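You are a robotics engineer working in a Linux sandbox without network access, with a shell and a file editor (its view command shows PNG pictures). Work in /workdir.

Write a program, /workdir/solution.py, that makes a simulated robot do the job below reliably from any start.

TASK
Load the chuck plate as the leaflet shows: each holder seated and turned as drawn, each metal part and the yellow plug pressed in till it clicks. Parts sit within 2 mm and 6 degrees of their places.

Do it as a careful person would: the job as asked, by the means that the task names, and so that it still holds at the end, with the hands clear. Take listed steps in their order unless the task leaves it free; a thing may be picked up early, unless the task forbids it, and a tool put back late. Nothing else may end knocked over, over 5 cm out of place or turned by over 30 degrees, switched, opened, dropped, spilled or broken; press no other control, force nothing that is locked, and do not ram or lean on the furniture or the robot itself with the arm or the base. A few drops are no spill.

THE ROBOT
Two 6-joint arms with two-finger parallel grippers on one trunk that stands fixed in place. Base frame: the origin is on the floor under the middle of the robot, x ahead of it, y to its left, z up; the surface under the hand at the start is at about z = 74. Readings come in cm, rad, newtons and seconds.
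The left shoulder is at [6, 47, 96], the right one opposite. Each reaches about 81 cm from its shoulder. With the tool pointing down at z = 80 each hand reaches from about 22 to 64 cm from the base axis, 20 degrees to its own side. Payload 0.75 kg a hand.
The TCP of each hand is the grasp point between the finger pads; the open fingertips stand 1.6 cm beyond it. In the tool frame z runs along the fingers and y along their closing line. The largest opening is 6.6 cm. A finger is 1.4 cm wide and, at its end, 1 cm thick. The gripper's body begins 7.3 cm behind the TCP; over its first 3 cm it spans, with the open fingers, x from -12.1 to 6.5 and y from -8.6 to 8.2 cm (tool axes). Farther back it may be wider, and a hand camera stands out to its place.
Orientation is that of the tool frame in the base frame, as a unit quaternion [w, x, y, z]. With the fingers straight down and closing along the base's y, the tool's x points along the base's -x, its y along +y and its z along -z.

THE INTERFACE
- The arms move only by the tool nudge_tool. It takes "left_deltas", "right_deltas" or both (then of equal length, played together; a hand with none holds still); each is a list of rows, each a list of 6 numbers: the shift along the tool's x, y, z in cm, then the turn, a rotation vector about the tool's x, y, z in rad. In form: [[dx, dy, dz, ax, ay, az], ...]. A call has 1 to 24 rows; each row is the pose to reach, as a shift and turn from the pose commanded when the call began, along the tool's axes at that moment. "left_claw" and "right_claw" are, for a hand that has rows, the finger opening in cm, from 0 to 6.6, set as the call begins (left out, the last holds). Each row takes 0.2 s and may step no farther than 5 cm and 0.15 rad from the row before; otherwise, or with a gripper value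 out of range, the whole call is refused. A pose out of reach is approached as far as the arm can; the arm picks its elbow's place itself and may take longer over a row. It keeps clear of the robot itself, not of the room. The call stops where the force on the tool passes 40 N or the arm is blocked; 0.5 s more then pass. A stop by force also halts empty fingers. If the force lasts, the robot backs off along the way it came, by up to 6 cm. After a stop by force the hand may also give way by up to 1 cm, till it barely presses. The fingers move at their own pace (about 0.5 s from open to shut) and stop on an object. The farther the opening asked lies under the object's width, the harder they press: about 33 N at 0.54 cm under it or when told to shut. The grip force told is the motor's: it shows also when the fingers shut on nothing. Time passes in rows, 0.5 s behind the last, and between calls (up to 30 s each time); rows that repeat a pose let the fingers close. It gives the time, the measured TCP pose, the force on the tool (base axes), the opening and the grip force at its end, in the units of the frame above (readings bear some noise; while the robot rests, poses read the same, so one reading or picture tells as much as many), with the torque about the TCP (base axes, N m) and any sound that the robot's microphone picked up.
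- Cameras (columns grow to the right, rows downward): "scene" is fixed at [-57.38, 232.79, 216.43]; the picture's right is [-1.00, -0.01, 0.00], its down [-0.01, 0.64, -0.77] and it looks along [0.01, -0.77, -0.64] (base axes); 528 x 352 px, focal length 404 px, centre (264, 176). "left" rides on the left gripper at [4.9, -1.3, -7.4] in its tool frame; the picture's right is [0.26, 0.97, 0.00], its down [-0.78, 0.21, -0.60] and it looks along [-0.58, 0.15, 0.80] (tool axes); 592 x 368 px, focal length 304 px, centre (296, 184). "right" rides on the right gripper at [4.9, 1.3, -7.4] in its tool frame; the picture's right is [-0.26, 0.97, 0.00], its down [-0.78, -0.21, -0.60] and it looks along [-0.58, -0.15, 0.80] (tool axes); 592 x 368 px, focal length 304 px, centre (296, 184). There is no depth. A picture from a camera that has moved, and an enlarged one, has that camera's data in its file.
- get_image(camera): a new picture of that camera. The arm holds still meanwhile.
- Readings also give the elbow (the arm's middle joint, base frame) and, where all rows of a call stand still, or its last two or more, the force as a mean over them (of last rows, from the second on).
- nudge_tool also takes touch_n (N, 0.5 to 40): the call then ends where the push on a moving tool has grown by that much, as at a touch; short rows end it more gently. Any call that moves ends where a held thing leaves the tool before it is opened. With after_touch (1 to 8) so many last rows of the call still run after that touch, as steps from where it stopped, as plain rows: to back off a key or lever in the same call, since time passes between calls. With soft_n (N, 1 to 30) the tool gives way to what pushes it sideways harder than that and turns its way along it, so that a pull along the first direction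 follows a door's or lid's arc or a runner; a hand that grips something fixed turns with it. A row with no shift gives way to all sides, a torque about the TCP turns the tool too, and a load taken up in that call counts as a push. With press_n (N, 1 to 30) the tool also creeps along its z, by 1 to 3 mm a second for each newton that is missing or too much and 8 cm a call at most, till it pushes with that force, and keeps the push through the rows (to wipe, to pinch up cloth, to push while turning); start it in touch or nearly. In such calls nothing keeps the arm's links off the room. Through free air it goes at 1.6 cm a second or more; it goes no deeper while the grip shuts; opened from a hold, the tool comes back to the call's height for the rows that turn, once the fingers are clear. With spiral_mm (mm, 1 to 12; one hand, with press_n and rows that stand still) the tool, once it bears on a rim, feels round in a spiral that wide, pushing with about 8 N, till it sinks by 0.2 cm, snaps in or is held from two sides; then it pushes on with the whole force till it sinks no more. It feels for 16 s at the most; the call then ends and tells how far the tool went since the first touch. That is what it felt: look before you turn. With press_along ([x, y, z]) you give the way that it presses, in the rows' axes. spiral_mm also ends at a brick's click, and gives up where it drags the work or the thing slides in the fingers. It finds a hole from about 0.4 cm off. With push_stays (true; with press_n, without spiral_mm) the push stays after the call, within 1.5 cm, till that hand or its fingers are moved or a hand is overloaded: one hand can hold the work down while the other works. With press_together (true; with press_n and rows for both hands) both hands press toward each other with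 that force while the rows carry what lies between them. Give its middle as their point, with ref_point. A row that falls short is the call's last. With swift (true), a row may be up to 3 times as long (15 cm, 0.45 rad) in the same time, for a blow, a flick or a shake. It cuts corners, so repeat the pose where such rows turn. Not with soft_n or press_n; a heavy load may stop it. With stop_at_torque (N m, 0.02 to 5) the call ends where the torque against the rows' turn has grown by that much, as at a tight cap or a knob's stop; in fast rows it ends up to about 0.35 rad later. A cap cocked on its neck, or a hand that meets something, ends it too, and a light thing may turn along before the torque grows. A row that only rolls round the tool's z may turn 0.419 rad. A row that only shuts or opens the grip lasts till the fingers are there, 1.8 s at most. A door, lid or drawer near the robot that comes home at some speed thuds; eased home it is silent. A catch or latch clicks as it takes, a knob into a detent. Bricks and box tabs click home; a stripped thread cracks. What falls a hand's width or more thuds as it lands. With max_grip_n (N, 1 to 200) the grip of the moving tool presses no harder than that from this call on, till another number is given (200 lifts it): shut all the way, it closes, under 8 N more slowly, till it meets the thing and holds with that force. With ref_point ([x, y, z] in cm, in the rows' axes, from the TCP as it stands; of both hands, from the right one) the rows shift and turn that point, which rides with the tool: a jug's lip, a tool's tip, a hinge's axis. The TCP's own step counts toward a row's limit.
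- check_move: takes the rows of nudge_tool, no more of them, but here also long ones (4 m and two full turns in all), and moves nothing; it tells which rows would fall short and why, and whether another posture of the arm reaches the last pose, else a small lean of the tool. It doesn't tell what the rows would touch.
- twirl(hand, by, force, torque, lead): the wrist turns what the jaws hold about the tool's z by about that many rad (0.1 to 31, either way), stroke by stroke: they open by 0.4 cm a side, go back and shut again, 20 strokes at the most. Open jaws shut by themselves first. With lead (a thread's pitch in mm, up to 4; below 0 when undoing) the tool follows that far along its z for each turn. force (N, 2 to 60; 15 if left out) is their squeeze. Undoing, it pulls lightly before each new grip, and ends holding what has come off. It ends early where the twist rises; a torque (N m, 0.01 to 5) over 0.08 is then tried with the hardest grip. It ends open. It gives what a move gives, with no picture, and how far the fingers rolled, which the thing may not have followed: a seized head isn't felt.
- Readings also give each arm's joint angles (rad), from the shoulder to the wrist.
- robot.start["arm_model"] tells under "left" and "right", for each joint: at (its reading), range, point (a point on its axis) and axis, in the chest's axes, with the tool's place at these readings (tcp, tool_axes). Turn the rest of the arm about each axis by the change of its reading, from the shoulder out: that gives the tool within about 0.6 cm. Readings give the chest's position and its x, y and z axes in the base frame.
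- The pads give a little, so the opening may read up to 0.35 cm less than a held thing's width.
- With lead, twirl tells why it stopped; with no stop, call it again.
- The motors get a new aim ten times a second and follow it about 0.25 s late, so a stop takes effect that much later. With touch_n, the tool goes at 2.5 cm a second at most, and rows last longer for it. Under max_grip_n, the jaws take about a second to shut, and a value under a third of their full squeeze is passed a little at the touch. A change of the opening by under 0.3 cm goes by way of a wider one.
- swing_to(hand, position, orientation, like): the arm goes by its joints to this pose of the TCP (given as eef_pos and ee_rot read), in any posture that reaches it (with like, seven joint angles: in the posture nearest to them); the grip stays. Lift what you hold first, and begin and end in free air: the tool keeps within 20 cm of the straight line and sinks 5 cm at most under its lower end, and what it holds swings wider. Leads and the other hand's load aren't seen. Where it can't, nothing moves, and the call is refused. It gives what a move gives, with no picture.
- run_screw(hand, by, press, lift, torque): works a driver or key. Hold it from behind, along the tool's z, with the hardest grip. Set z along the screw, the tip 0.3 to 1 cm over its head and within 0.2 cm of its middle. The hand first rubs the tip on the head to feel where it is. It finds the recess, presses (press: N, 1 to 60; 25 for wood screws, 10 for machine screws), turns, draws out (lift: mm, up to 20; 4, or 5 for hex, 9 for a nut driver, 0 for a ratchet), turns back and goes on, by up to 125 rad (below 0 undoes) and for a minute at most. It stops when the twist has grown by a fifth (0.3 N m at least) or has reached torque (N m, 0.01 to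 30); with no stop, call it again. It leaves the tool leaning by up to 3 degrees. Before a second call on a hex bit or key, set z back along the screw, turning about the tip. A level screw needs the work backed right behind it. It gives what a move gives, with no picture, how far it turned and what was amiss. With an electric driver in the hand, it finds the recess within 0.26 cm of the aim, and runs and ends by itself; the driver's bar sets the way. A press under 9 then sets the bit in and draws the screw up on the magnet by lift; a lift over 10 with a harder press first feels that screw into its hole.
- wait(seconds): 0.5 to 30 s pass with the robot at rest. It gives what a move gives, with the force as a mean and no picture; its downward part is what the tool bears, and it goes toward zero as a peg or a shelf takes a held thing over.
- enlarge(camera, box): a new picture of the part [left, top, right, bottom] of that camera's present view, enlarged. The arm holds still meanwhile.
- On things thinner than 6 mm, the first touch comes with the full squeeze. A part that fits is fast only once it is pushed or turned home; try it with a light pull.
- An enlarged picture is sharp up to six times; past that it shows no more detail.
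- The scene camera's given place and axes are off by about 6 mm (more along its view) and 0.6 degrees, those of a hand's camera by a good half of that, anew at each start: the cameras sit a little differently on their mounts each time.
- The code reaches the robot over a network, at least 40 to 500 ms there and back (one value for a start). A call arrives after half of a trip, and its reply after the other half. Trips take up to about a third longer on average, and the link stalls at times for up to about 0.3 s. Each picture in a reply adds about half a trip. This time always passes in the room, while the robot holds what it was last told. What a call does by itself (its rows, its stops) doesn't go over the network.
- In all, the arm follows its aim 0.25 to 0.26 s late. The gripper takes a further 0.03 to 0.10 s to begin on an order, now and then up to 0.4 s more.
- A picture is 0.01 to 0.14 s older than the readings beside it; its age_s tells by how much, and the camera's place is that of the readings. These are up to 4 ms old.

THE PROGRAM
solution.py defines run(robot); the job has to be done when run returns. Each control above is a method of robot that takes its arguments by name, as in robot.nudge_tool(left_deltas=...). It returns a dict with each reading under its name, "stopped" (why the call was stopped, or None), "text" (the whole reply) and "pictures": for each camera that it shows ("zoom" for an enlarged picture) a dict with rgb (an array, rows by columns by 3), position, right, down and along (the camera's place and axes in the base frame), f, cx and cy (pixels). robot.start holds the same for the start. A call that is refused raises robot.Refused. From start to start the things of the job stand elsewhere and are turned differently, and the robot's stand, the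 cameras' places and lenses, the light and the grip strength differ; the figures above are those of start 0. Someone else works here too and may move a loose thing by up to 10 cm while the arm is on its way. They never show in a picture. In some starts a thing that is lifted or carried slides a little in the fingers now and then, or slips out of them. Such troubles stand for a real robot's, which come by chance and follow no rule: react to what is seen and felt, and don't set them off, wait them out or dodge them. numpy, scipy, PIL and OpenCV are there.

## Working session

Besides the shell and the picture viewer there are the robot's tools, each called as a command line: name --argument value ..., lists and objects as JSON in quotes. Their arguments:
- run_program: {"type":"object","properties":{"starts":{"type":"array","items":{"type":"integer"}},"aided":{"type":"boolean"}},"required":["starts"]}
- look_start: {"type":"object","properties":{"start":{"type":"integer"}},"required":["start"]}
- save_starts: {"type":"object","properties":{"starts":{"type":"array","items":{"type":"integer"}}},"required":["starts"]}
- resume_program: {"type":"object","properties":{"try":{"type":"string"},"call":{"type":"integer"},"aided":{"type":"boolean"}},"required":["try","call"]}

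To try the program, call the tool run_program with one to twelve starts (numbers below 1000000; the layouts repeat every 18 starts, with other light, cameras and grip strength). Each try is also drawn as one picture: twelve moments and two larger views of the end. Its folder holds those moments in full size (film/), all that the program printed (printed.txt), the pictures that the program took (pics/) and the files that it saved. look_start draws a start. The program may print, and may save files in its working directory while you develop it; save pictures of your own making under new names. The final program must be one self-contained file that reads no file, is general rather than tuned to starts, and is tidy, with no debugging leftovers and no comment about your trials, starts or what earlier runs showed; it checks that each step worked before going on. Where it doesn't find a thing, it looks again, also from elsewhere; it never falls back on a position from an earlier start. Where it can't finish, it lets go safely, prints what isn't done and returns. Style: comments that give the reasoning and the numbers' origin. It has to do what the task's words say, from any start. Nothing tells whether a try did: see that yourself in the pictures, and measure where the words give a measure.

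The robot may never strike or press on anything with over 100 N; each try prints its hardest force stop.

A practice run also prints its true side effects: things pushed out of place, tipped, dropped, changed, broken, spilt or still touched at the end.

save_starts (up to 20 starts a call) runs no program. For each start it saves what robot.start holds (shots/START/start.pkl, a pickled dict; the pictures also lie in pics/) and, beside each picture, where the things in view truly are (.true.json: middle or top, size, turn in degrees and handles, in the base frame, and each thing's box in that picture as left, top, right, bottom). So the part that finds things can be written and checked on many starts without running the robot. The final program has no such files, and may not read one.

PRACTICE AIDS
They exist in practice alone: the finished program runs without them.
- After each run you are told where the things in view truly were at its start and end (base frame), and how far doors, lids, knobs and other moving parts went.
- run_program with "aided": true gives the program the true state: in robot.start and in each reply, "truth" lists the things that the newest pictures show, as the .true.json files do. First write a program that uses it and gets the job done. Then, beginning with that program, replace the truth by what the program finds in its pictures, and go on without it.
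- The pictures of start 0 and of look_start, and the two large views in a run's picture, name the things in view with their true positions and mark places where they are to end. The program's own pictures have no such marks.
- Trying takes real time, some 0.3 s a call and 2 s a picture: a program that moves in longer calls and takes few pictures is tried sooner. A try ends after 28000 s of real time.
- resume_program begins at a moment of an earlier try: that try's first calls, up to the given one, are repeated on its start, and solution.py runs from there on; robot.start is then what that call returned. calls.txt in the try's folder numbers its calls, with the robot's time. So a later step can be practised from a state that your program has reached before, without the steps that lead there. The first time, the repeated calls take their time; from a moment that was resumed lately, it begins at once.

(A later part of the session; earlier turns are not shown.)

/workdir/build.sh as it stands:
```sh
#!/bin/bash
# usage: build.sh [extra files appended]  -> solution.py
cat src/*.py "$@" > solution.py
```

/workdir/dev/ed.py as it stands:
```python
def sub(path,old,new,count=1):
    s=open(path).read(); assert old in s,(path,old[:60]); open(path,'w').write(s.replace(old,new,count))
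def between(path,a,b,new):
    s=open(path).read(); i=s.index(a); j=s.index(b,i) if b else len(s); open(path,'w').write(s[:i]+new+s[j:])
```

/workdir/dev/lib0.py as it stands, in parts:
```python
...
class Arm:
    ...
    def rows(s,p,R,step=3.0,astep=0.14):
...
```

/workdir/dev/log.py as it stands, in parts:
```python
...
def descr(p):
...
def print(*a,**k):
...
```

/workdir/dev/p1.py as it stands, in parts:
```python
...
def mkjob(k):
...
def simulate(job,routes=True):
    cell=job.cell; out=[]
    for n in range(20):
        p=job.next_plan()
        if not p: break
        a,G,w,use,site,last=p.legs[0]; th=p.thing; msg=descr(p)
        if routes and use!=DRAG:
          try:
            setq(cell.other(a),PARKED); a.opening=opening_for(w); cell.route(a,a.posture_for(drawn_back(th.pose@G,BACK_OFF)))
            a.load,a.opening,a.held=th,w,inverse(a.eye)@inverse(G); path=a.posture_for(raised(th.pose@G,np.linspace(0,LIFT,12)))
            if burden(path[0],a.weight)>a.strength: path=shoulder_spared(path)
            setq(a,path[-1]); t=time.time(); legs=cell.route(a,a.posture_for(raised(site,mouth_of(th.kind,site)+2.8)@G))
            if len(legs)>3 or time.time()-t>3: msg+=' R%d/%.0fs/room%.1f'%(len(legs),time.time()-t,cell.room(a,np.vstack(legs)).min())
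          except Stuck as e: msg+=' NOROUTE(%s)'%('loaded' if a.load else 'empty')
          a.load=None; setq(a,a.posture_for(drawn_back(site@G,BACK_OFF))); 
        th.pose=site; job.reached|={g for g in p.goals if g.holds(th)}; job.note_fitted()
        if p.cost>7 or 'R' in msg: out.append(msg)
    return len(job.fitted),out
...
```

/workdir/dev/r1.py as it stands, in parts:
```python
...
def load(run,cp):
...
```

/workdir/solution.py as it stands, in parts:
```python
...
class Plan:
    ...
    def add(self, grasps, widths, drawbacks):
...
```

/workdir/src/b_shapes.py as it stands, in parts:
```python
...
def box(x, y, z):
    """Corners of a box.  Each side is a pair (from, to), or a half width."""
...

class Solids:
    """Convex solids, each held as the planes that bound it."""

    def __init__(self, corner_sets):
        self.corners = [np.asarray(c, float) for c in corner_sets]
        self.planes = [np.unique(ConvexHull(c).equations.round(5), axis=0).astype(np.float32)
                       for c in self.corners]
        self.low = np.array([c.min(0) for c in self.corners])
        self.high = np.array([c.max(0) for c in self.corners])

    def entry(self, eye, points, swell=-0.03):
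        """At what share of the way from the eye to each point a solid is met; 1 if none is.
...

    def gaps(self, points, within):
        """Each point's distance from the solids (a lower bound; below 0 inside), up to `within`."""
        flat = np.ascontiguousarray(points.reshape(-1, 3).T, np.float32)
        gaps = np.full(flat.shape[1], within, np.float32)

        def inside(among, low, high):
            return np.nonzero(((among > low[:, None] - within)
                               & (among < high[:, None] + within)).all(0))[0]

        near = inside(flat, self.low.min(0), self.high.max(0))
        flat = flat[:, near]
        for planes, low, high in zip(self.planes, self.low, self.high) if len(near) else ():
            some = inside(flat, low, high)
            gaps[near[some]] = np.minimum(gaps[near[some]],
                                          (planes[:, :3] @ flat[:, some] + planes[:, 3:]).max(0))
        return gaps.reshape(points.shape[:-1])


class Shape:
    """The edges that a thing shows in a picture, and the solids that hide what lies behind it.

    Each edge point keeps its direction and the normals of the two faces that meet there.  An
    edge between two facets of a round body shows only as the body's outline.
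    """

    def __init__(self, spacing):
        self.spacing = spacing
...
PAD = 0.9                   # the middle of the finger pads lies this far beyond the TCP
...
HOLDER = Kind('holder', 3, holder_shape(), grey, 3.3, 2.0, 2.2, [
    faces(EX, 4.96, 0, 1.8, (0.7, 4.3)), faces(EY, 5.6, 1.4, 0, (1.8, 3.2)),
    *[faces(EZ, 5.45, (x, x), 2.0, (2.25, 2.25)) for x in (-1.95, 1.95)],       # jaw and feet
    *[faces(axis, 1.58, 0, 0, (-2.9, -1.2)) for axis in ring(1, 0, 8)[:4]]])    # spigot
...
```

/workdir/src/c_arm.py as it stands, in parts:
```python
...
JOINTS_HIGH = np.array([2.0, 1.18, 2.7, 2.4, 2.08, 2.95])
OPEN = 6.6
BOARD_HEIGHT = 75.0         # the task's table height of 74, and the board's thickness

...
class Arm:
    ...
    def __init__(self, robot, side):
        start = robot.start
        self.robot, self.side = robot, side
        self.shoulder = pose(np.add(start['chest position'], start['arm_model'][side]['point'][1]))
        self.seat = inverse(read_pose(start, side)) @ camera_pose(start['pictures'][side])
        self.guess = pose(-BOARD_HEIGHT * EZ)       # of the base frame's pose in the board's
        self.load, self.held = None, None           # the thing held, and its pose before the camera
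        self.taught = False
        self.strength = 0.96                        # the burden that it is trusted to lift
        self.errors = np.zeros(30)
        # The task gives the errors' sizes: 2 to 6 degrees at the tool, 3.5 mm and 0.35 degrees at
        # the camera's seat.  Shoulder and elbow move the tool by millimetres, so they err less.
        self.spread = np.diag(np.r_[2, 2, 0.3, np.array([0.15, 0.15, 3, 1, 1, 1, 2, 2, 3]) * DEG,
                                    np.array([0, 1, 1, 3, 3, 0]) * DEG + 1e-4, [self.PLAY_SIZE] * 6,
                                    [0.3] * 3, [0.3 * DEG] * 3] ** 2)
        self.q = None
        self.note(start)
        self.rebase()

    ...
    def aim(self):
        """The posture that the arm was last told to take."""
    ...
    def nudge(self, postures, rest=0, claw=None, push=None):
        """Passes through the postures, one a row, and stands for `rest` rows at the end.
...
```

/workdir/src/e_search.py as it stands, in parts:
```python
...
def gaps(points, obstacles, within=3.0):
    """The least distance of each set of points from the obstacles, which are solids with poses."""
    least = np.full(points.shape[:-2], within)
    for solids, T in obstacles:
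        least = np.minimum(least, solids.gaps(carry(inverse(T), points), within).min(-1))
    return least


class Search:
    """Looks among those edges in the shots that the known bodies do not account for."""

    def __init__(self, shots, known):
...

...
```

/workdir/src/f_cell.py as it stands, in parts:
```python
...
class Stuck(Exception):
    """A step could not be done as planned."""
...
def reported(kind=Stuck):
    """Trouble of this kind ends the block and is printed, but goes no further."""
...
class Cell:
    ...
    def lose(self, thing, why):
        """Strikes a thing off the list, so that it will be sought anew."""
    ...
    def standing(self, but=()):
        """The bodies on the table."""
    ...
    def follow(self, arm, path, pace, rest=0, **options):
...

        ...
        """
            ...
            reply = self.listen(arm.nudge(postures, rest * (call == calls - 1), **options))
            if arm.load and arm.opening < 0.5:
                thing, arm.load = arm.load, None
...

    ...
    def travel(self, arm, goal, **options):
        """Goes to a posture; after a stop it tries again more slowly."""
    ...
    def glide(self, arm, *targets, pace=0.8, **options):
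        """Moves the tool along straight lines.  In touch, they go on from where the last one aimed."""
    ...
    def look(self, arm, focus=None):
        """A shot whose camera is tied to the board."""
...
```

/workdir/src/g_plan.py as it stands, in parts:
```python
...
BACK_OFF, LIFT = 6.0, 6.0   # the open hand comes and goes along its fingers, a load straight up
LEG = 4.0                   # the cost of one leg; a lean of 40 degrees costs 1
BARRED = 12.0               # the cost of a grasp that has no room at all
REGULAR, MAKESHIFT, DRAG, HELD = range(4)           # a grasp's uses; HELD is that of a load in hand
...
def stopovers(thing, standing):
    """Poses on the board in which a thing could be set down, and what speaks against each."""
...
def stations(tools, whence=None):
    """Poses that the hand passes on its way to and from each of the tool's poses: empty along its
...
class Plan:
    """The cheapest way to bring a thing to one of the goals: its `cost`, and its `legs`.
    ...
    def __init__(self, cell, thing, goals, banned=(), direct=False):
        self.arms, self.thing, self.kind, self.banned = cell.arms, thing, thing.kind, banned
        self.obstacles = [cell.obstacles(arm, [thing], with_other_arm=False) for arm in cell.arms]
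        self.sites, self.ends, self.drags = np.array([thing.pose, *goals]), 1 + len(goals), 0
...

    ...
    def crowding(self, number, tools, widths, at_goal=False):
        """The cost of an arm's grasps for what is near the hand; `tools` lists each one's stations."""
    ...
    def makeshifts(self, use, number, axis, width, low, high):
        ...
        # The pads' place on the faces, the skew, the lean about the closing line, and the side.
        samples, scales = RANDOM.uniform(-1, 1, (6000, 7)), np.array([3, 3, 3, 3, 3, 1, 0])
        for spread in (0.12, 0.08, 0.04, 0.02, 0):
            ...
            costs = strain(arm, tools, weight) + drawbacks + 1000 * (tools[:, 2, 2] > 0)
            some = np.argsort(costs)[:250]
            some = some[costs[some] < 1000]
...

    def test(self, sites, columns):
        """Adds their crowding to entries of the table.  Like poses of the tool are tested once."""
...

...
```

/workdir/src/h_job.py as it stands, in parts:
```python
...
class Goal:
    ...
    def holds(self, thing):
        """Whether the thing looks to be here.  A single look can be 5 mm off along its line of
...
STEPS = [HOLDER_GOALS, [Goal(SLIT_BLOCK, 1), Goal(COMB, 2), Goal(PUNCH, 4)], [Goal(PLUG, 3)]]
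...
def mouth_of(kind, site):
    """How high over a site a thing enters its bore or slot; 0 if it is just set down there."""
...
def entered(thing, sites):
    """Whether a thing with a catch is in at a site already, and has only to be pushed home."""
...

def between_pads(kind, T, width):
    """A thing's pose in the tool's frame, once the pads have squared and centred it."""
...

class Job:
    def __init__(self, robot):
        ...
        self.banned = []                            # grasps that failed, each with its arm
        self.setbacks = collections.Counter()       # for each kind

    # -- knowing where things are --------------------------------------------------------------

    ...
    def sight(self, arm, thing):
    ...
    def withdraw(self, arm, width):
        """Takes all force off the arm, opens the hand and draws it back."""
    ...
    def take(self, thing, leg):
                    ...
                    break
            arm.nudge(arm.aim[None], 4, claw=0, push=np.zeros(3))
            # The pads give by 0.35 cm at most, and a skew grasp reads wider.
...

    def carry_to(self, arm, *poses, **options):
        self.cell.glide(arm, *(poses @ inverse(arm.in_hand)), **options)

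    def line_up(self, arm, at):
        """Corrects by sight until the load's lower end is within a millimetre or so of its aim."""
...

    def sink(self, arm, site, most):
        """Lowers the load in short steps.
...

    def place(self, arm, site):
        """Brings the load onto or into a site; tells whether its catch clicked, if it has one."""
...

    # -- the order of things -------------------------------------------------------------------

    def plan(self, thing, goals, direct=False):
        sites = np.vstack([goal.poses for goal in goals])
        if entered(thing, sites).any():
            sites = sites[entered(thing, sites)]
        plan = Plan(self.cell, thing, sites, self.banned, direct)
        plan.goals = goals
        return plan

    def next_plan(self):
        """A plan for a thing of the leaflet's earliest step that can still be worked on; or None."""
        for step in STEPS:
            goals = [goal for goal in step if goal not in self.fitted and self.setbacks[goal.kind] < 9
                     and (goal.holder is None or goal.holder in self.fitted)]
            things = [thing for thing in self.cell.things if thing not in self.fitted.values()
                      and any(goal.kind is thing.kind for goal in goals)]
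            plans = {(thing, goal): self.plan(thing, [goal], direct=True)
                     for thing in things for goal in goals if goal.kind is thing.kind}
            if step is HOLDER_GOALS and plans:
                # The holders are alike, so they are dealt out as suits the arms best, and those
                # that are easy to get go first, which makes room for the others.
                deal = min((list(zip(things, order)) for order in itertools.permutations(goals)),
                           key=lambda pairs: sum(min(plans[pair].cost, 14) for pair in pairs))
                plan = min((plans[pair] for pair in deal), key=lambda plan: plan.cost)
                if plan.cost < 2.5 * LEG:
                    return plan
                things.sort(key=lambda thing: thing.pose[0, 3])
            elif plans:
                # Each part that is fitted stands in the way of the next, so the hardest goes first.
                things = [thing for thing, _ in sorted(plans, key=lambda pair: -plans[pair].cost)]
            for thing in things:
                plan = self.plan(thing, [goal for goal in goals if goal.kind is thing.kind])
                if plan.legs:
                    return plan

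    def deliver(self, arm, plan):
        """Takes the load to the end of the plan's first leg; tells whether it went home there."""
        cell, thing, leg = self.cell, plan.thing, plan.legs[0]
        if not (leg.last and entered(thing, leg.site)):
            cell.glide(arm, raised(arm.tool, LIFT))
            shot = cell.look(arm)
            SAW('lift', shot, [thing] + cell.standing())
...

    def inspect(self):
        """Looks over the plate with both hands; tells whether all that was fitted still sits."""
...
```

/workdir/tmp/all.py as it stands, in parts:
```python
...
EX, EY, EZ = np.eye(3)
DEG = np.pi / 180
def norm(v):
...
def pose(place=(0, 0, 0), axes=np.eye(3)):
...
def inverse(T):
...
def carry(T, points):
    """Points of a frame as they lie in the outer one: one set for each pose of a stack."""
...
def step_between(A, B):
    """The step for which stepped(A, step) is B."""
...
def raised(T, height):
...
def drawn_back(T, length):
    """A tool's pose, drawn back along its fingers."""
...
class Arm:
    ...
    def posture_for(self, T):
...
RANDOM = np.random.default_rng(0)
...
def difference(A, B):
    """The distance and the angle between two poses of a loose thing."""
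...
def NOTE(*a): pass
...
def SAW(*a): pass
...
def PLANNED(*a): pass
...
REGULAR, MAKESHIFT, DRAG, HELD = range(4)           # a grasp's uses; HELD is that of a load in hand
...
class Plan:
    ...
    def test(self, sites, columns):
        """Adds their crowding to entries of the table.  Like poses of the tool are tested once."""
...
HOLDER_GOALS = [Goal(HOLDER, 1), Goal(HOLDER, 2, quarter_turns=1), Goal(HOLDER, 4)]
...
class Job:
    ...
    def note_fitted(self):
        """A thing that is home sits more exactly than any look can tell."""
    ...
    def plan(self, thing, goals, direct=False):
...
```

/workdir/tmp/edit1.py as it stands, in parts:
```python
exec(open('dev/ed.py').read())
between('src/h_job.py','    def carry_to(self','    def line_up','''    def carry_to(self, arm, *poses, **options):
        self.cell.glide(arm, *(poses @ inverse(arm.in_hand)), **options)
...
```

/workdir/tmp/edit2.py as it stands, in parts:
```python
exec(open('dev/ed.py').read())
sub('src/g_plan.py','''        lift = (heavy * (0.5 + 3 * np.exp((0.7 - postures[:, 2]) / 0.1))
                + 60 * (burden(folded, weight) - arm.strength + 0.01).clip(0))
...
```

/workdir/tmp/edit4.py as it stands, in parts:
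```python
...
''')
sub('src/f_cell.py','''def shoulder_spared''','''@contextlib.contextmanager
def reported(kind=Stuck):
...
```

```bash
cd /workdir; python - <<'E'
exec(open('dev/ed.py').read())
B='src/b_shapes.py'
between(B,"    def gaps(self, points, within):","class Shape:",'''    def gaps(self, columns, within):
        """Each point's distance from the solids (a lower bound; below 0 inside), up to `within`."""
        gaps = np.full(columns.shape[1], within, np.float32)
        for planes, low, high in zip(self.planes, self.low, self.high):
            some = inside(columns, low - within, high + within)
            gaps[some] = np.minimum(gaps[some], (planes[:, :3] @ columns[:, some] + planes[:, 3:]).max(0))
        return gaps


''')
sub(B,"class Solids:",'''def inside(columns, low, high):
    """The numbers of the points that lie in a box.  For speed, the points come as columns."""
    some = np.nonzero((columns[2] > float(low[2])) & (columns[2] < float(high[2])))[0]
    for k in (0, 1):
        values = columns[k, some]
        some = some[(values > float(low[k])) & (values < float(high[k]))]
    return some


class Solids:''')
sub(B,"        self.high = np.array([c.max(0) for c in self.corners])\n","        self.high = np.array([c.max(0) for c in self.corners])\n        self.bounds = box(*zip(self.low.min(0), self.high.max(0)))\n")
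between('src/e_search.py',"    least = np.full(points.shape[:-2], within)","class Search:",'''    columns = np.ascontiguousarray(points.reshape(-1, 3).T, np.float32)
    least = np.full(columns.shape[1], within, np.float32)
    for solids, T in obstacles:
        bounds, back = carry(T, solids.bounds), inverse(T).astype(np.float32)
        some = inside(columns, bounds.min(0) - within, bounds.max(0) + within)
        if len(some):
            least[some] = np.minimum(least[some], solids.gaps(back[:3, :3] @ columns[:, some] + back[:3, 3:], within))
    return least.reshape(points.shape[:-1]).min(-1)


''')
E
grep -n "\.gaps(" src/*.py dev/p*.py | head
cat > dev/p8.py <<'E'
exec(open('dev/p1.py').read().split("if __name__")[0])
job=mkjob(16); cell=job.cell
H=sorted([b for b in cell.things if b.kind is HOLDER],key=lambda b:-b.pose[1,3])
for b,g in zip(H[:2],HOLDER_GOALS): b.pose=g.pose; job.reached.add(g)
job.note_fitted(); t=time.time()
p=job.plan(H[2],HOLDER_GOALS[2:]); print(descr(p),time.time()-t,p.drags,H[2].pose[:3,3])
n=len(p.grasps); cols=np.nonzero(np.tile(p.uses!=REGULAR,2))[0]; p.test(0*cols,cols)
for c in cols[np.argsort(p.costs[0,cols])][::3]:
    if np.isfinite(p.costs[0,c]):
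        k=c%n; a=p.arms[c//n]; T=H[2].pose@p.grasps[k]; rows=np.arange(p.ends,p.ends+p.drags); p.test(rows,0*rows+c)
        best=rows[np.argmin(p.costs[rows,c])]
        print(a.side,p.uses[k],p.widths[k],drawn_back(p.grasps[k],-PAD)[:3,3].round(1),'cost %.1f draw %.1f lean %.0f'%(p.costs[0,c],p.drawbacks[k],np.arccos(-T[2,2])/DEG),a.posture_for(T)[[1,2,4]],np.isfinite(p.costs[rows,c]).sum(),'%.1f'%p.costs[best,c],p.sites[best][:2,3])
E
python dev/p8.py
```

```text
src/e_search.py:39:            least[some] = np.minimum(least[some], solids.gaps(back[:3, :3] @ columns[:, some] + back[:3, 3:], within))
dev/p6.py:10:    print(k,descr(p),'x',T[:3,0].round(1),'true gaps',np.round([Solids([s]).gaps(P,9).min() for s in PALM],1),'skin %.2f fingers %.2f'%(gaps(r,ob),gaps(f,ob)),'crowd %.1f strain %.1f'%(p.crowding(n,T[None],np.array([w]),True)[0],p.strain(a,T[None])[0]),flush=True)
lder 43.3 [r5.5 MK[-2.  -1.1  2.2] 50>49 b1.01>0.79 e0.96>1.71@15,-5L; r5.6 10>10 b0.90>0.85 e1.09>1.24@18,-17L; r5.6 40>50 b0.85>0.77 e1.23>1.25@1,-14] 9.40006947517395 621 [28.619  5.433  1.542]
right 2.0 5.45 [-2.  -2.   2.2] cost 3.4 draw 1.2 lean 42 [1.069 0.879 0.48 ] 24 3.6 [28.619  2.433]
right 2.0 5.45 [-2.  -2.   2.2] cost 3.4 draw 1.2 lean 42 [1.068 0.884 0.475] 23 3.6 [28.619  2.433]
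right 1.0 5.45 [-2.  -1.1  2.2] cost 12.6 draw 7.9 lean 50 [1.065 0.963 0.293] 16 12.7 [27.119  2.433]
right 1.0 5.45 [-1.9 -1.1  2.2] cost 12.7 draw 7.9 lean 49 [1.075 0.933 0.358] 18 12.4 [27.119  2.433]
right 2.0 1.58 [ 0.   0.  -2.8] cost 17.3 draw 7.2 lean 43 [1.175 0.743 0.517] 3 17.8 [28.619  5.433]
right 2.0 1.58 [ 0.   0.  -2.7] cost 19.0 draw 8.2 lean 44 [1.172 0.755 0.503] 1 19.5 [28.619  5.433]
right 1.0 1.58 [ 0.   0.  -2.8] cost 32.6 draw 17.6 lean 45 [1.17  0.773 0.493] 1 33.1 [28.619  5.433]
right 1.0 1.58 [ 0.   0.  -2.8] cost 34.7 draw 18.9 lean 44 [1.173 0.75  0.51 ] 2 33.5 [27.119  2.433]
```

```bash
cd /workdir; python - <<'E'
exec(open('dev/ed.py').read())
J='src/h_job.py'
sub(J,"def between_pads(",'''def lies(site):
    return abs(site[2, 2]) < 0.5


def has_slid(arm, leg):
    """Whether the load sits so far from the leg's grasp that the hand may lack room at its site."""
    shift, angle = difference(inverse(leg.grasp), arm.in_hand)
    return shift > 0.5 or angle > 6 * DEG


def between_pads(''')
between(J,"            arm.nudge(arm.aim[None], 4, claw=0,","    def carry_to(",'''            # That squeezes as hard as shutting would, but cannot shoot a slipping thing away.
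            arm.nudge(arm.aim[None], 4, claw=leg.width - SQUEEZE, push=np.zeros(3))
            # The pads give by 0.35 cm at most, and a skew grasp reads wider.
            if not -0.45 < arm.opening - leg.width < 0.9:
                raise cell.lose(thing, 'was not gripped')
        except Stuck:
            self.banned.append((arm, planned @ leg.grasp))
            self.withdraw(arm, leg.width)
            raise
        arm.gripped, self.taken_at = leg.width, arm.tool
        arm.held = inverse(arm.eye) @ between_pads(thing.kind, inverse(arm.tool) @ thing.pose, leg.width)

''')
between(J,"    def line_up(","    def sink(",'''    def line_up(self, arm, leg, height):
        """Corrects by sight till the load's lower end is within a millimetre or so of its aim,
        which is at a height over the leg's site.
        """
        at, tip = raised(leg.site, height), pose(-arm.load.kind.foot * EZ)
        for _ in range(3):
            self.carry_to(arm, at)
            shot = self.check_hold(arm, leg)
            error = step_between(at @ tip, arm.load.pose @ tip)
            NOTE('hover err', error, shot.saw_load)
            if norm(error[:2]) < 0.13 and abs(error[2]) < 0.4 and norm(error[3:]) < 2 * DEG:
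                break
        SAW('hover', shot, [arm.load] + self.cell.standing())

    def check_hold(self, arm, leg):
        shot = self.cell.look(arm)
        if has_slid(arm, leg):
            raise Stuck(f'the {arm.load.kind.name} has slid in the fingers')
        if leg.use == MAKESHIFT and not shot.saw_load:
            raise Stuck(f'the {arm.load.kind.name} cannot be made out in the hand')
        return shot

''')
between(J,"    def place(self, arm, site):","    # -- the order of things",'''    def lay(self, arm, tool):
        """Lowers the hand gently towards a pose of the tool till the load rests, however it hangs."""
        cell, heights = self.cell, [np.inf, np.inf, LIFT]
        cell.travel(arm, arm.posture_for(raised(tool, LIFT)))
        SAW('lay', cell.look(arm), [arm.load] + cell.standing())
        while -1 < heights[-1] < heights[-3] - 0.4:
            cell.glide(arm, raised(tool, heights[-1] - 0.8), push=-3 * EZ)
            heights.append((arm.tool - tool)[2, 3])
        NOTE('laid', np.array(heights[2:]))
        arm.load.pose = arm.tool @ arm.in_hand

    def place(self, arm, leg):
        """Brings the load onto or into a site; tells whether its catch clicked, if it has one."""
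        cell, thing, site, clicks = self.cell, arm.load, leg.site, self.cell.clicks
        if lies(site):
            self.lay(arm, site @ leg.grasp)
            return True
        mouth, in_it = mouth_of(thing.kind, site), entered(thing, site)
        clicking = mouth > 0 and thing.kind is not HOLDER
        if not in_it:
            cell.travel(arm, arm.posture_for(raised(site, mouth + 2.8) @ inverse(arm.in_hand)))
            self.check_hold(arm, leg)
        for attempt in range(4):
            height = (thing.pose - site)[2, 3]
            # Every other try goes on from where the last one ended, with what a look has told.
            if height > mouth + 0.3 or attempt % 2 == 0 and height > 0.3 and not in_it:
                self.line_up(arm, leg, mouth + 0.7)
            with reported(Stopped):
                self.sink(arm, site, 28 if clicking else 8)             # the catches take about 12 N
            shot, in_it = cell.look(arm), False
            SAW('in', shot, [arm.load] + cell.standing())
            NOTE('placed', cell.clicks > clicks, step_between(site, thing.pose))
            home = not clicking or cell.clicks > clicks
            if (thing.pose - site)[2, 3] < (0.3 if mouth and not clicking else 0.6) and (home or attempt):
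                return home
        raise Stuck(f'the {thing.kind.name} would not go into its place')

    def release(self, arm, thing):
        self.withdraw(arm, arm.gripped)
        self.sight(arm, thing)
        NOTE('RESTS', thing.pose[:3, 3], thing.pose[2, :3])

    def put_down(self, arm):
        """Gets rid of the load: on a free place if it can, else where it was taken."""
        thing, sites = arm.load, stopovers(arm.load, self.cell.standing())[0]
        for _ in range(3):
            for leg in Plan(self.cell, thing, sites, direct=True).legs:
                sites = sites[norm((sites - leg.site)[:, :3, 3]) > 5]
                with reported():
                    self.place(arm, leg)
                    self.release(arm, thing)
            if not arm.load:
                return
        self.lay(arm, self.taken_at)
        self.release(arm, thing)

''')
between(J,"    def plan(self, thing, goals","    def inspect(self):",'''    def plan(self, thing, goals, direct=False):
        sites = np.vstack([goal.poses for goal in goals])
        if entered(thing, sites).any():
            sites = sites[entered(thing, sites)]
        return Plan(self.cell, thing, sites, self.banned, direct)

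    def with_room_made(self, plan):
        """The plan; or one that first takes a neighbour away, if that makes it much easier."""
        cell, thing = self.cell, plan.thing
        for other in list(cell.things) if plan.cost > 7 * LEG else ():
            if 0 < norm((other.pose - thing.pose)[:3, 3]) < 14 and other not in self.fitted.values():
                cell.things.remove(other)
                eased = Plan(cell, thing, plan.goals, self.banned)
                cell.things.append(other)
                NOTE('eased', plan.cost, eased.cost, other.kind.name)
                if eased.cost < plan.cost - 2.5 * LEG:
                    sites = stopovers(other, cell.standing([other]))[0]
                    aside = Plan(cell, other, sites[norm((sites - thing.pose)[:, :3, 3]) > 20], self.banned)
                    if aside.legs:
                        return aside
        return plan

    def next_plan(self):
        """A plan for a thing of the leaflet's earliest step that can still be worked on; or None."""
        for step in STEPS:
            goals = [goal for goal in step if goal not in self.fitted and self.setbacks[goal.kind] < 9
                     and (goal.holder is None or goal.holder in self.fitted)]
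            things = [thing for thing in self.cell.things if thing not in self.fitted.values()
                      and any(goal.kind is thing.kind for goal in goals)]
            plans = {(thing, goal): self.plan(thing, [goal], direct=True)
                     for thing in things for goal in goals if goal.kind is thing.kind}
            if step is HOLDER_GOALS and plans:
                # The holders are alike, so they are dealt out as suits the arms best, and those
                # that are easy to get go first, which makes room for the others.
                deal = min((list(zip(things, order)) for order in itertools.permutations(goals)),
                           key=lambda pairs: sum(min(plans[pair].cost, 14) for pair in pairs))
                plan = min((plans[pair] for pair in deal), key=lambda plan: plan.cost)
                if plan.cost < 2.5 * LEG:
                    return plan
                things.sort(key=lambda thing: thing.pose[0, 3])
            elif plans:
                # Each part that is fitted stands in the way of the next, so the hardest goes first.
                things = [thing for thing, _ in sorted(plans, key=lambda pair: -plans[pair].cost)]
            for thing in things:
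                plan = self.with_room_made(self.plan(thing, [goal for goal in goals if goal.kind is thing.kind]))
                if plan.legs:
                    return plan

    def deliver(self, arm, plan):
        """Carries the load to the end of the plan's first leg; tells whether it went home there."""
        cell, thing, leg = self.cell, plan.thing, plan.legs[0]
        if not (leg.last and entered(thing, leg.site)):
            cell.glide(arm, raised(arm.tool, LIFT))
            shot = cell.look(arm)
            SAW('lift', shot, [thing] + cell.standing())
            NOTE('in hand', shot.saw_load, arm.opening, step_between(inverse(leg.grasp), arm.in_hand))
        for _ in range(4):
            if has_slid(arm, leg):
                replan = Plan(cell, thing, plan.goals, self.banned)
                legs = replan.legs
                PLANNED(replan)
                if not legs and not lies(leg.site):
                    raise Stuck(f'the {thing.kind.name} sits too badly in the hand')
                leg = legs[0] if legs else leg
            with reported():
                return self.place(arm, leg)
            if not arm.load:
                break
        raise Stuck(f'the {thing.kind.name} has not reached its place')

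    def carry_out(self, plan):
        """Does a plan's first leg.  What follows is planned anew from how the thing then lies."""
        thing, leg = plan.thing, plan.legs[0]
        arm, home = leg.arm, False
        ends = [(arm, thing.pose @ leg.grasp), (arm, leg.site @ leg.grasp)]
        self.reached = {goal for goal in self.reached if not goal.holds(thing)} & set(self.fitted)
        self.take(thing, leg)
        if leg.use == DRAG:
            with reported():
                self.cell.glide(arm, leg.site @ leg.grasp, push=np.zeros(3))
                home = True
            thing.pose = arm.tool @ inverse(leg.grasp)
        else:
            try:
                arm.load = thing
                home = self.deliver(arm, plan)
            except Stuck:
                self.banned += ends if arm.load else []
                raise
        self.reached |= {goal for step in STEPS for goal in step if home and goal.holds(thing)}
        self.release(arm, thing)
        if not home:
            self.banned.append(ends[1])
            raise Stuck(f'the {thing.kind.name} has not gone home')

''')
sub(J,"        self.setbacks = collections.Counter()       # for each kind\n","        self.setbacks = collections.Counter()       # for each kind\n        self.taken_at = None                        # the tool's pose at the last grip\n")
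sub('src/f_cell.py',"if arm.load and arm.opening < 0.5:","if arm.load and arm.opening < arm.gripped - SQUEEZE + 0.1:")
sub('src/c_arm.py',"OPEN = 6.6\n","OPEN, SQUEEZE = 6.6, 0.8    # the fingers press their hardest from 0.54 cm under a thing's width\n")
sub('src/c_arm.py',"        self.taught = False\n","        self.gripped = OPEN                         # the width of what was gripped last\n        self.taught = False\n")
sub('src/g_plan.py',"        self.arms, self.thing, self.kind, self.banned = cell.arms, thing, thing.kind, banned\n","        self.arms, self.thing, self.kind = cell.arms, thing, thing.kind\n        self.goals, self.banned = goals, banned\n")
sub('dev/p1.py',"job.reached|={g for g in p.goals if g.holds(th)}","job.reached|={g for g in sum(STEPS,[]) if g.holds(th)}")
sub('dev/p1.py',"for n in range(20):","for n in range(30):")
E
sed -i 's/"PLAN\\| sink /"PLAN\\| laid \\| eased \\| sink /' sum.sh
(timeout 570 python dev/p1.py 0 1 2 3 4 5 6 7 8 9 > tmp/pa.txt 2>&1 &) ; timeout 570 python dev/p1.py 16 10 11 12 13 14 15 17 > tmp/pb.txt 2>&1; sleep 5; cat tmp/pa.txt tmp/pb.txt | grep "done\|DRAG\|MK\|NORO\|Error\|File" | cut -c1-230
```

```text
0 done 7 t29 
    lder 16.9 [l5.5 DRAG[-2.  -1.8  2.2] 1>1 b0.47>0.56 e2.04>1.74@7,21L; l5.6 60>30 b0.62>0.87 e2.07>0.88@1,4]
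    lder 27.9 [l5.6 DRAG[-1.4  0.   2.8] 32>32 b0.81>0.75 e0.79>1.00@25,29L; l5.6 20>70 b0.93>0.73 e0.84>1.78@16,22U; l5.0 30>30 b0.70>0.93 e1.83>1.08@1,-14]
1 done 7 t14 
2 done 7 t32 
3 done 7 t5 
4 done 7 t35 
    comb 17.9 [l2.5 DRAG[ 0.  -1.8  2. ] 33>33 b0.79>0.71 e0.76>1.14@9,-1U; l2.5 10>10 b0.95>0.70 e1.28>1.88@1,4]
    unch 17.6 [l2.5 DRAG[0.  1.8 0.4] 28>28 b0.81>0.73 e0.74>1.11@24,15U; l4.9 20>20 b0.96>0.95 e1.44>1.25@1,-14]
5 done 7 t32 
    lder 23.3 [r5.0 MK[0.  0.7 2.5] 24>49 b0.96>0.63 e0.86>2.11@1,-4U; r5.0 0>0 b0.77>0.65 e1.45>1.78@1,-14]
    comb 15.7 [r4.9 DRAG[-0.2  0.   1.8] 21>21 b0.79>0.64 e0.77>1.48@10,-16U; r4.9 10>10 b0.90>0.99 e1.43>1.14@1,4]
6 done 7 t29 
    lder 44.8 [l1.6 DRAG[ 0.   0.  -2.9] 29>29 b0.82>0.71 e0.65>1.36@28,26L; l5.6 30>30 b0.97>0.61 e0.97>1.86@-3,25L; l5.6 30>60 b0.46>0.74 e2.46>1.82@16,22U; l5.0 20>20 b0.79>0.93 e1.50>0.95@1,-14]
7 done 7 t34 
    lder 23.4 [l5.5 DRAG[2.  2.  2.2] 30>30 b0.81>0.67 e0.79>1.49@26,27L; l5.0 40>50 b0.92>1.01 e1.04>0.84@1,-14]
8 done 7 t19 
9 done 7 t17 
16 done 7 t78 
    lder 51.3 [l1.6 DRAG[ 0.   0.  -2.8] 35>35 b0.82>0.72 e0.67>1.33@28,29L; l5.0 40>40 b0.98>0.69 e0.90>1.98@3,25L; l5.0 20>70 b0.85>0.84 e1.08>1.44@16,22U; l5.6 20>20 b0.87>0.92 e1.22>1.00@1,4]
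    lder 29.8 [l1.6 DRAG[ 0.   0.  -2.8] 26>26 b0.75>0.63 e1.12>1.63@19,32L; l5.0 0>0 b0.94>0.93 e0.80>0.84@21,29L; l5.0 40>50 b0.89>0.85 e1.17>1.40@16,22U; l5.6 20>20 b0.87>0.92 e1.22>1.00@1,4]
    comb 21.3 [r4.9 DRAG[-0.7  0.  -1.7] 18>18 b0.80>0.73 e0.76>1.22@29,-23L; r4.9 21>20 b1.08>0.87 e1.06>1.54@12,-20]
    lder 29.5 [r5.5 DRAG[-2.  -2.   2.2] 42>42 b0.81>0.75 e0.86>1.10@26,-13L; r5.6 20>20 b0.96>0.85 e0.90>1.20@18,-17L; r5.6 40>50 b0.85>0.77 e1.23>1.25@1,-14]
10 done 7 t50 
    lder 27.9 [r5.6 MK[-1.3  0.   3.1] 36>8 b0.98>0.72 e0.77>1.63@1,-4U; r5.0 0>0 b0.76>0.66 e1.47>1.75@1,-14]
    comb 44.6 [r4.9 DRAG[-0.7  0.  -2.2] 29>29 b0.79>0.74 e0.90>1.22@27,-14L; r4.9 31>30 b1.13>1.04 e1.01>0.95@12,-8L; r4.9 30>60 b1.03>0.87 e0.99>1.79@1,4]
11 done 7 t34 
    lder 25.6 [r5.0 MK[0.  0.4 1.3] 8>7 b0.91>0.84 e1.00>1.25@18,-23L; r5.0 50>40 b0.80>0.83 e1.49>1.41@1,4]
12 done 7 t46 
    comb 67.2 [r4.9 DRAG[-0.7  0.   1.5] 24>24 b0.81>0.78 e0.62>0.94@27,-13L; r4.9 41>40 b1.11>1.03 e0.98>1.06@12,-5L; r4.9 0>0 b1.05>1.01 e0.97>1.13@12,-8L; r4.9 30>60 b1.04>0.88 e0.86>1.82@1,4]
13 done 7 t7 
14 done 7 t36 
    lder 38.2 [l1.6 DRAG[ 0.   0.  -2.9] 26>26 b0.81>0.68 e0.68>1.49@26,30L; l5.0 20>20 b0.94>0.66 e1.02>1.96@3,25L; l5.0 30>60 b0.83>0.75 e1.12>1.82@16,22U; l5.0 10>10 b0.84>0.89 e1.27>1.06@1,4]
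    comb 43.7 [r4.9 MK[-0.4  0.  -0.7] 33>33 b1.11>1.04 e1.07>0.95@15,-8L; r4.9 30>60 b1.04>0.87 e1.01>1.84@1,4]
15 done 7 t4 
17 done 7 t21 
    lder 26.5 [r5.5 MK[-2.   0.7  2.2] 15>15 b0.95>0.67 e0.80>1.82@9,-20L; r5.0 40>50 b0.62>0.58 e2.11>2.17@1,-14]
```

```bash
cd /workdir; python - <<'E'
exec(open('dev/ed.py').read())
J='src/h_job.py'; P='src/g_plan.py'
sub(J,"self.reached = {goal for goal in self.reached if not goal.holds(thing)} & set(self.fitted)","self.reached = {goal for goal in self.reached if goal in self.fitted or goal.kind is not thing.kind}")
between(P,"            some = np.argsort(costs)[:250]","    def test(self",'''            some = np.argsort(costs)[:min(250, (costs < 1000).sum())]
            grazing = BARRED * np.exp(-gaps(carry(grasps[some], hand), [(thing.shape.solids, pose())]) / 0.12)
            costs = costs[some] + grazing + self.crowding(number, stations(tools[some])[:, :2], np.full(len(some), width))
            tried.append((costs, grasps[some], drawbacks[some] + grazing))
            if not len(some):
                break
            best = samples[some[np.argsort(costs)[:20]]]
            samples = (RANDOM.choice(best, 300) + RANDOM.normal(0, spread, (300, 7)) * scales).clip(-1, 1)
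        # Which one suits the other end of a leg is not known yet, so unlike ones are picked.
        (costs, grasps, drawbacks), picked = map(np.concatenate, zip(*tried)), []
        while len(picked) < 8 and costs.min(initial=np.inf) < 3 * BARRED:
            picked.append(costs.argmin())
            costs[norm(step_between(grasps, grasps[picked[-1]]) * [1, 1, 1, 5, 5, 5]) < 1] = np.inf
        return grasps[picked], drawbacks[picked]

''')
sub(P,"samples, scales = RANDOM.uniform(-1, 1, (6000, 7)), np.array([3, 3, 3, 3, 3, 1, 0])","samples, scales, tried = RANDOM.uniform(-1, 1, (6000, 7)), np.array([3, 3, 3, 3, 3, 1, 0]), []")
E
(timeout 570 python dev/p1.py 0 4 5 6 7 9 12 > tmp/pa.txt 2>&1 &) ; timeout 570 python dev/p1.py 16 10 11 12 14 17 > tmp/pb.txt 2>&1; sleep 5; cat tmp/pa.txt tmp/pb.txt | grep "done\|DRAG\|MK\|NORO\|Error\|File" | cut -c1-230
```

```text
0 done 7 t33 
    lder 16.8 [l5.5 DRAG[-2.  -1.9  2.2] 1>1 b0.47>0.56 e2.05>1.78@7,21L; l5.6 60>30 b0.62>0.87 e2.07>0.88@1,4]
    lder 26.5 [l1.6 DRAG[ 0.   0.  -2.6] 20>20 b0.79>0.76 e0.85>0.87@25,29L; l5.6 20>70 b0.93>0.73 e0.84>1.78@16,22U; l5.0 30>30 b0.70>0.93 e1.83>1.08@1,-14]
4 done 7 t37 
    comb 17.8 [l4.9 DRAG[0.7 0.  2. ] 16>16 b0.80>0.58 e0.66>1.75@9,2U; l4.9 0>0 b0.91>0.73 e1.45>1.77@1,4]
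    unch 19.4 [l2.5 DRAG[0.  1.3 0.1] 31>31 b0.81>0.74 e0.73>1.05@24,15U; l4.9 20>20 b0.96>0.95 e1.44>1.25@1,-14]
5 done 7 t41 
    lder 23.3 [r5.0 MK[0.  1.  2.5] 24>48 b0.96>0.63 e0.86>2.11@1,-4U; r5.0 0>0 b0.77>0.65 e1.45>1.78@1,-14] R3/3s/room0.7
    comb 16.2 [r4.9 DRAG[-0.6  0.   0.9] 21>21 b0.79>0.66 e0.78>1.40@10,-13U; r4.9 10>10 b0.93>0.99 e1.34>1.14@1,4]
6 done 7 t29 
    lder 44.9 [l1.6 DRAG[ 0.   0.  -2.8] 29>29 b0.82>0.73 e0.64>1.29@28,20L; l5.6 30>30 b0.98>0.61 e0.91>1.86@-3,25L; l5.6 30>60 b0.46>0.74 e2.46>1.82@16,22U; l5.0 20>20 b0.79>0.93 e1.50>0.95@1,-14]
7 done 7 t23 
    lder 24.5 [l5.5 DRAG[1.9 2.  2.2] 31>31 b0.80>0.69 e0.82>1.41@27,27L; l5.0 40>50 b0.94>1.01 e0.91>0.84@1,-14]
9 done 7 t19 
12 done 7 t23 
    comb 48.2 [r4.9 DRAG[-0.7  0.   0. ] 18>18 b0.81>0.81 e0.63>0.61@31,-22L; r4.9 49>40 b1.11>0.90 e0.98>1.64@1,4]
16 done 7 t96 
    lder 51.3 [l1.6 DRAG[ 0.   0.  -2.8] 35>35 b0.82>0.72 e0.67>1.33@28,29L; l5.0 40>40 b0.98>0.69 e0.90>1.98@3,25L; l5.0 20>70 b0.85>0.84 e1.08>1.44@16,22U; l5.6 20>20 b0.87>0.92 e1.22>1.00@1,4]
    lder 29.5 [l5.0 DRAG[0.  1.7 0.7] 26>26 b0.79>0.79 e0.85>0.60@22,29L; l5.0 30>60 b0.96>0.84 e0.67>1.43@16,22U; l5.6 20>20 b0.87>0.92 e1.22>1.00@1,4]
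    comb 21.1 [r4.9 DRAG[-0.7  0.  -0.7] 19>19 b0.80>0.74 e0.73>1.18@29,-23L; r4.9 21>20 b1.08>0.87 e1.06>1.54@12,-20]
    lder 30.9 [r5.5 DRAG[-2.  -1.3  2.2] 48>48 b0.81>0.76 e0.91>1.06@26,-13L; r5.6 20>20 b0.96>0.85 e0.90>1.20@18,-17L; r5.6 40>50 b0.85>0.77 e1.23>1.25@1,-14]
10 done 7 t44 
    lder 27.2 [r5.6 MK[-1.   0.   2.9] 39>6 b0.98>0.72 e0.76>1.61@1,-4U; r5.0 0>0 b0.76>0.66 e1.47>1.75@1,-14]
    comb 43.5 [r4.9 DRAG[-0.6  0.  -2.5] 27>27 b0.79>0.75 e0.89>1.18@27,-14L; r4.9 31>30 b1.13>1.04 e1.01>0.95@12,-8L; r4.9 30>60 b1.03>0.87 e0.99>1.79@1,4]
11 done 7 t36 
    lder 25.6 [r5.0 MK[0.  0.4 1.5] 7>6 b0.90>0.84 e1.00>1.26@18,-23L; r5.0 50>40 b0.80>0.83 e1.49>1.41@1,4]
12 done 7 t21 
    comb 44.0 [r4.9 DRAG[-0.7  0.   0.1] 18>18 b0.81>0.79 e0.63>0.78@30,-22L; r4.9 39>50 b1.09>0.89 e1.03>1.74@1,4]
14 done 7 t36 
    lder 38.0 [l1.6 DRAG[ 0.   0.  -2.9] 24>24 b0.82>0.72 e0.65>1.27@29,30L; l5.0 40>40 b0.93>0.62 e1.28>2.17@3,25L; l5.0 30>60 b0.83>0.75 e1.12>1.82@16,22U; l5.0 10>10 b0.84>0.89 e1.27>1.06@1,4]
    comb 40.8 [r4.9 MK[-0.3  0.  -0.6] 31>32 b1.12>1.04 e1.04>0.96@15,-8L; r4.9 30>60 b1.04>0.87 e1.01>1.84@1,4] R4/1s/room1.9
17 done 7 t22 
    lder 26.8 [r5.5 MK[-2.   0.6  2.2] 13>13 b0.94>0.66 e0.86>1.86@9,-20L; r5.0 40>50 b0.62>0.58 e2.11>2.17@1,-14]
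```

```bash
cd /workdir
./build.sh dev/log.py; python -c "import solution"; rm -f trace.txt
```

```text
(no output)
```

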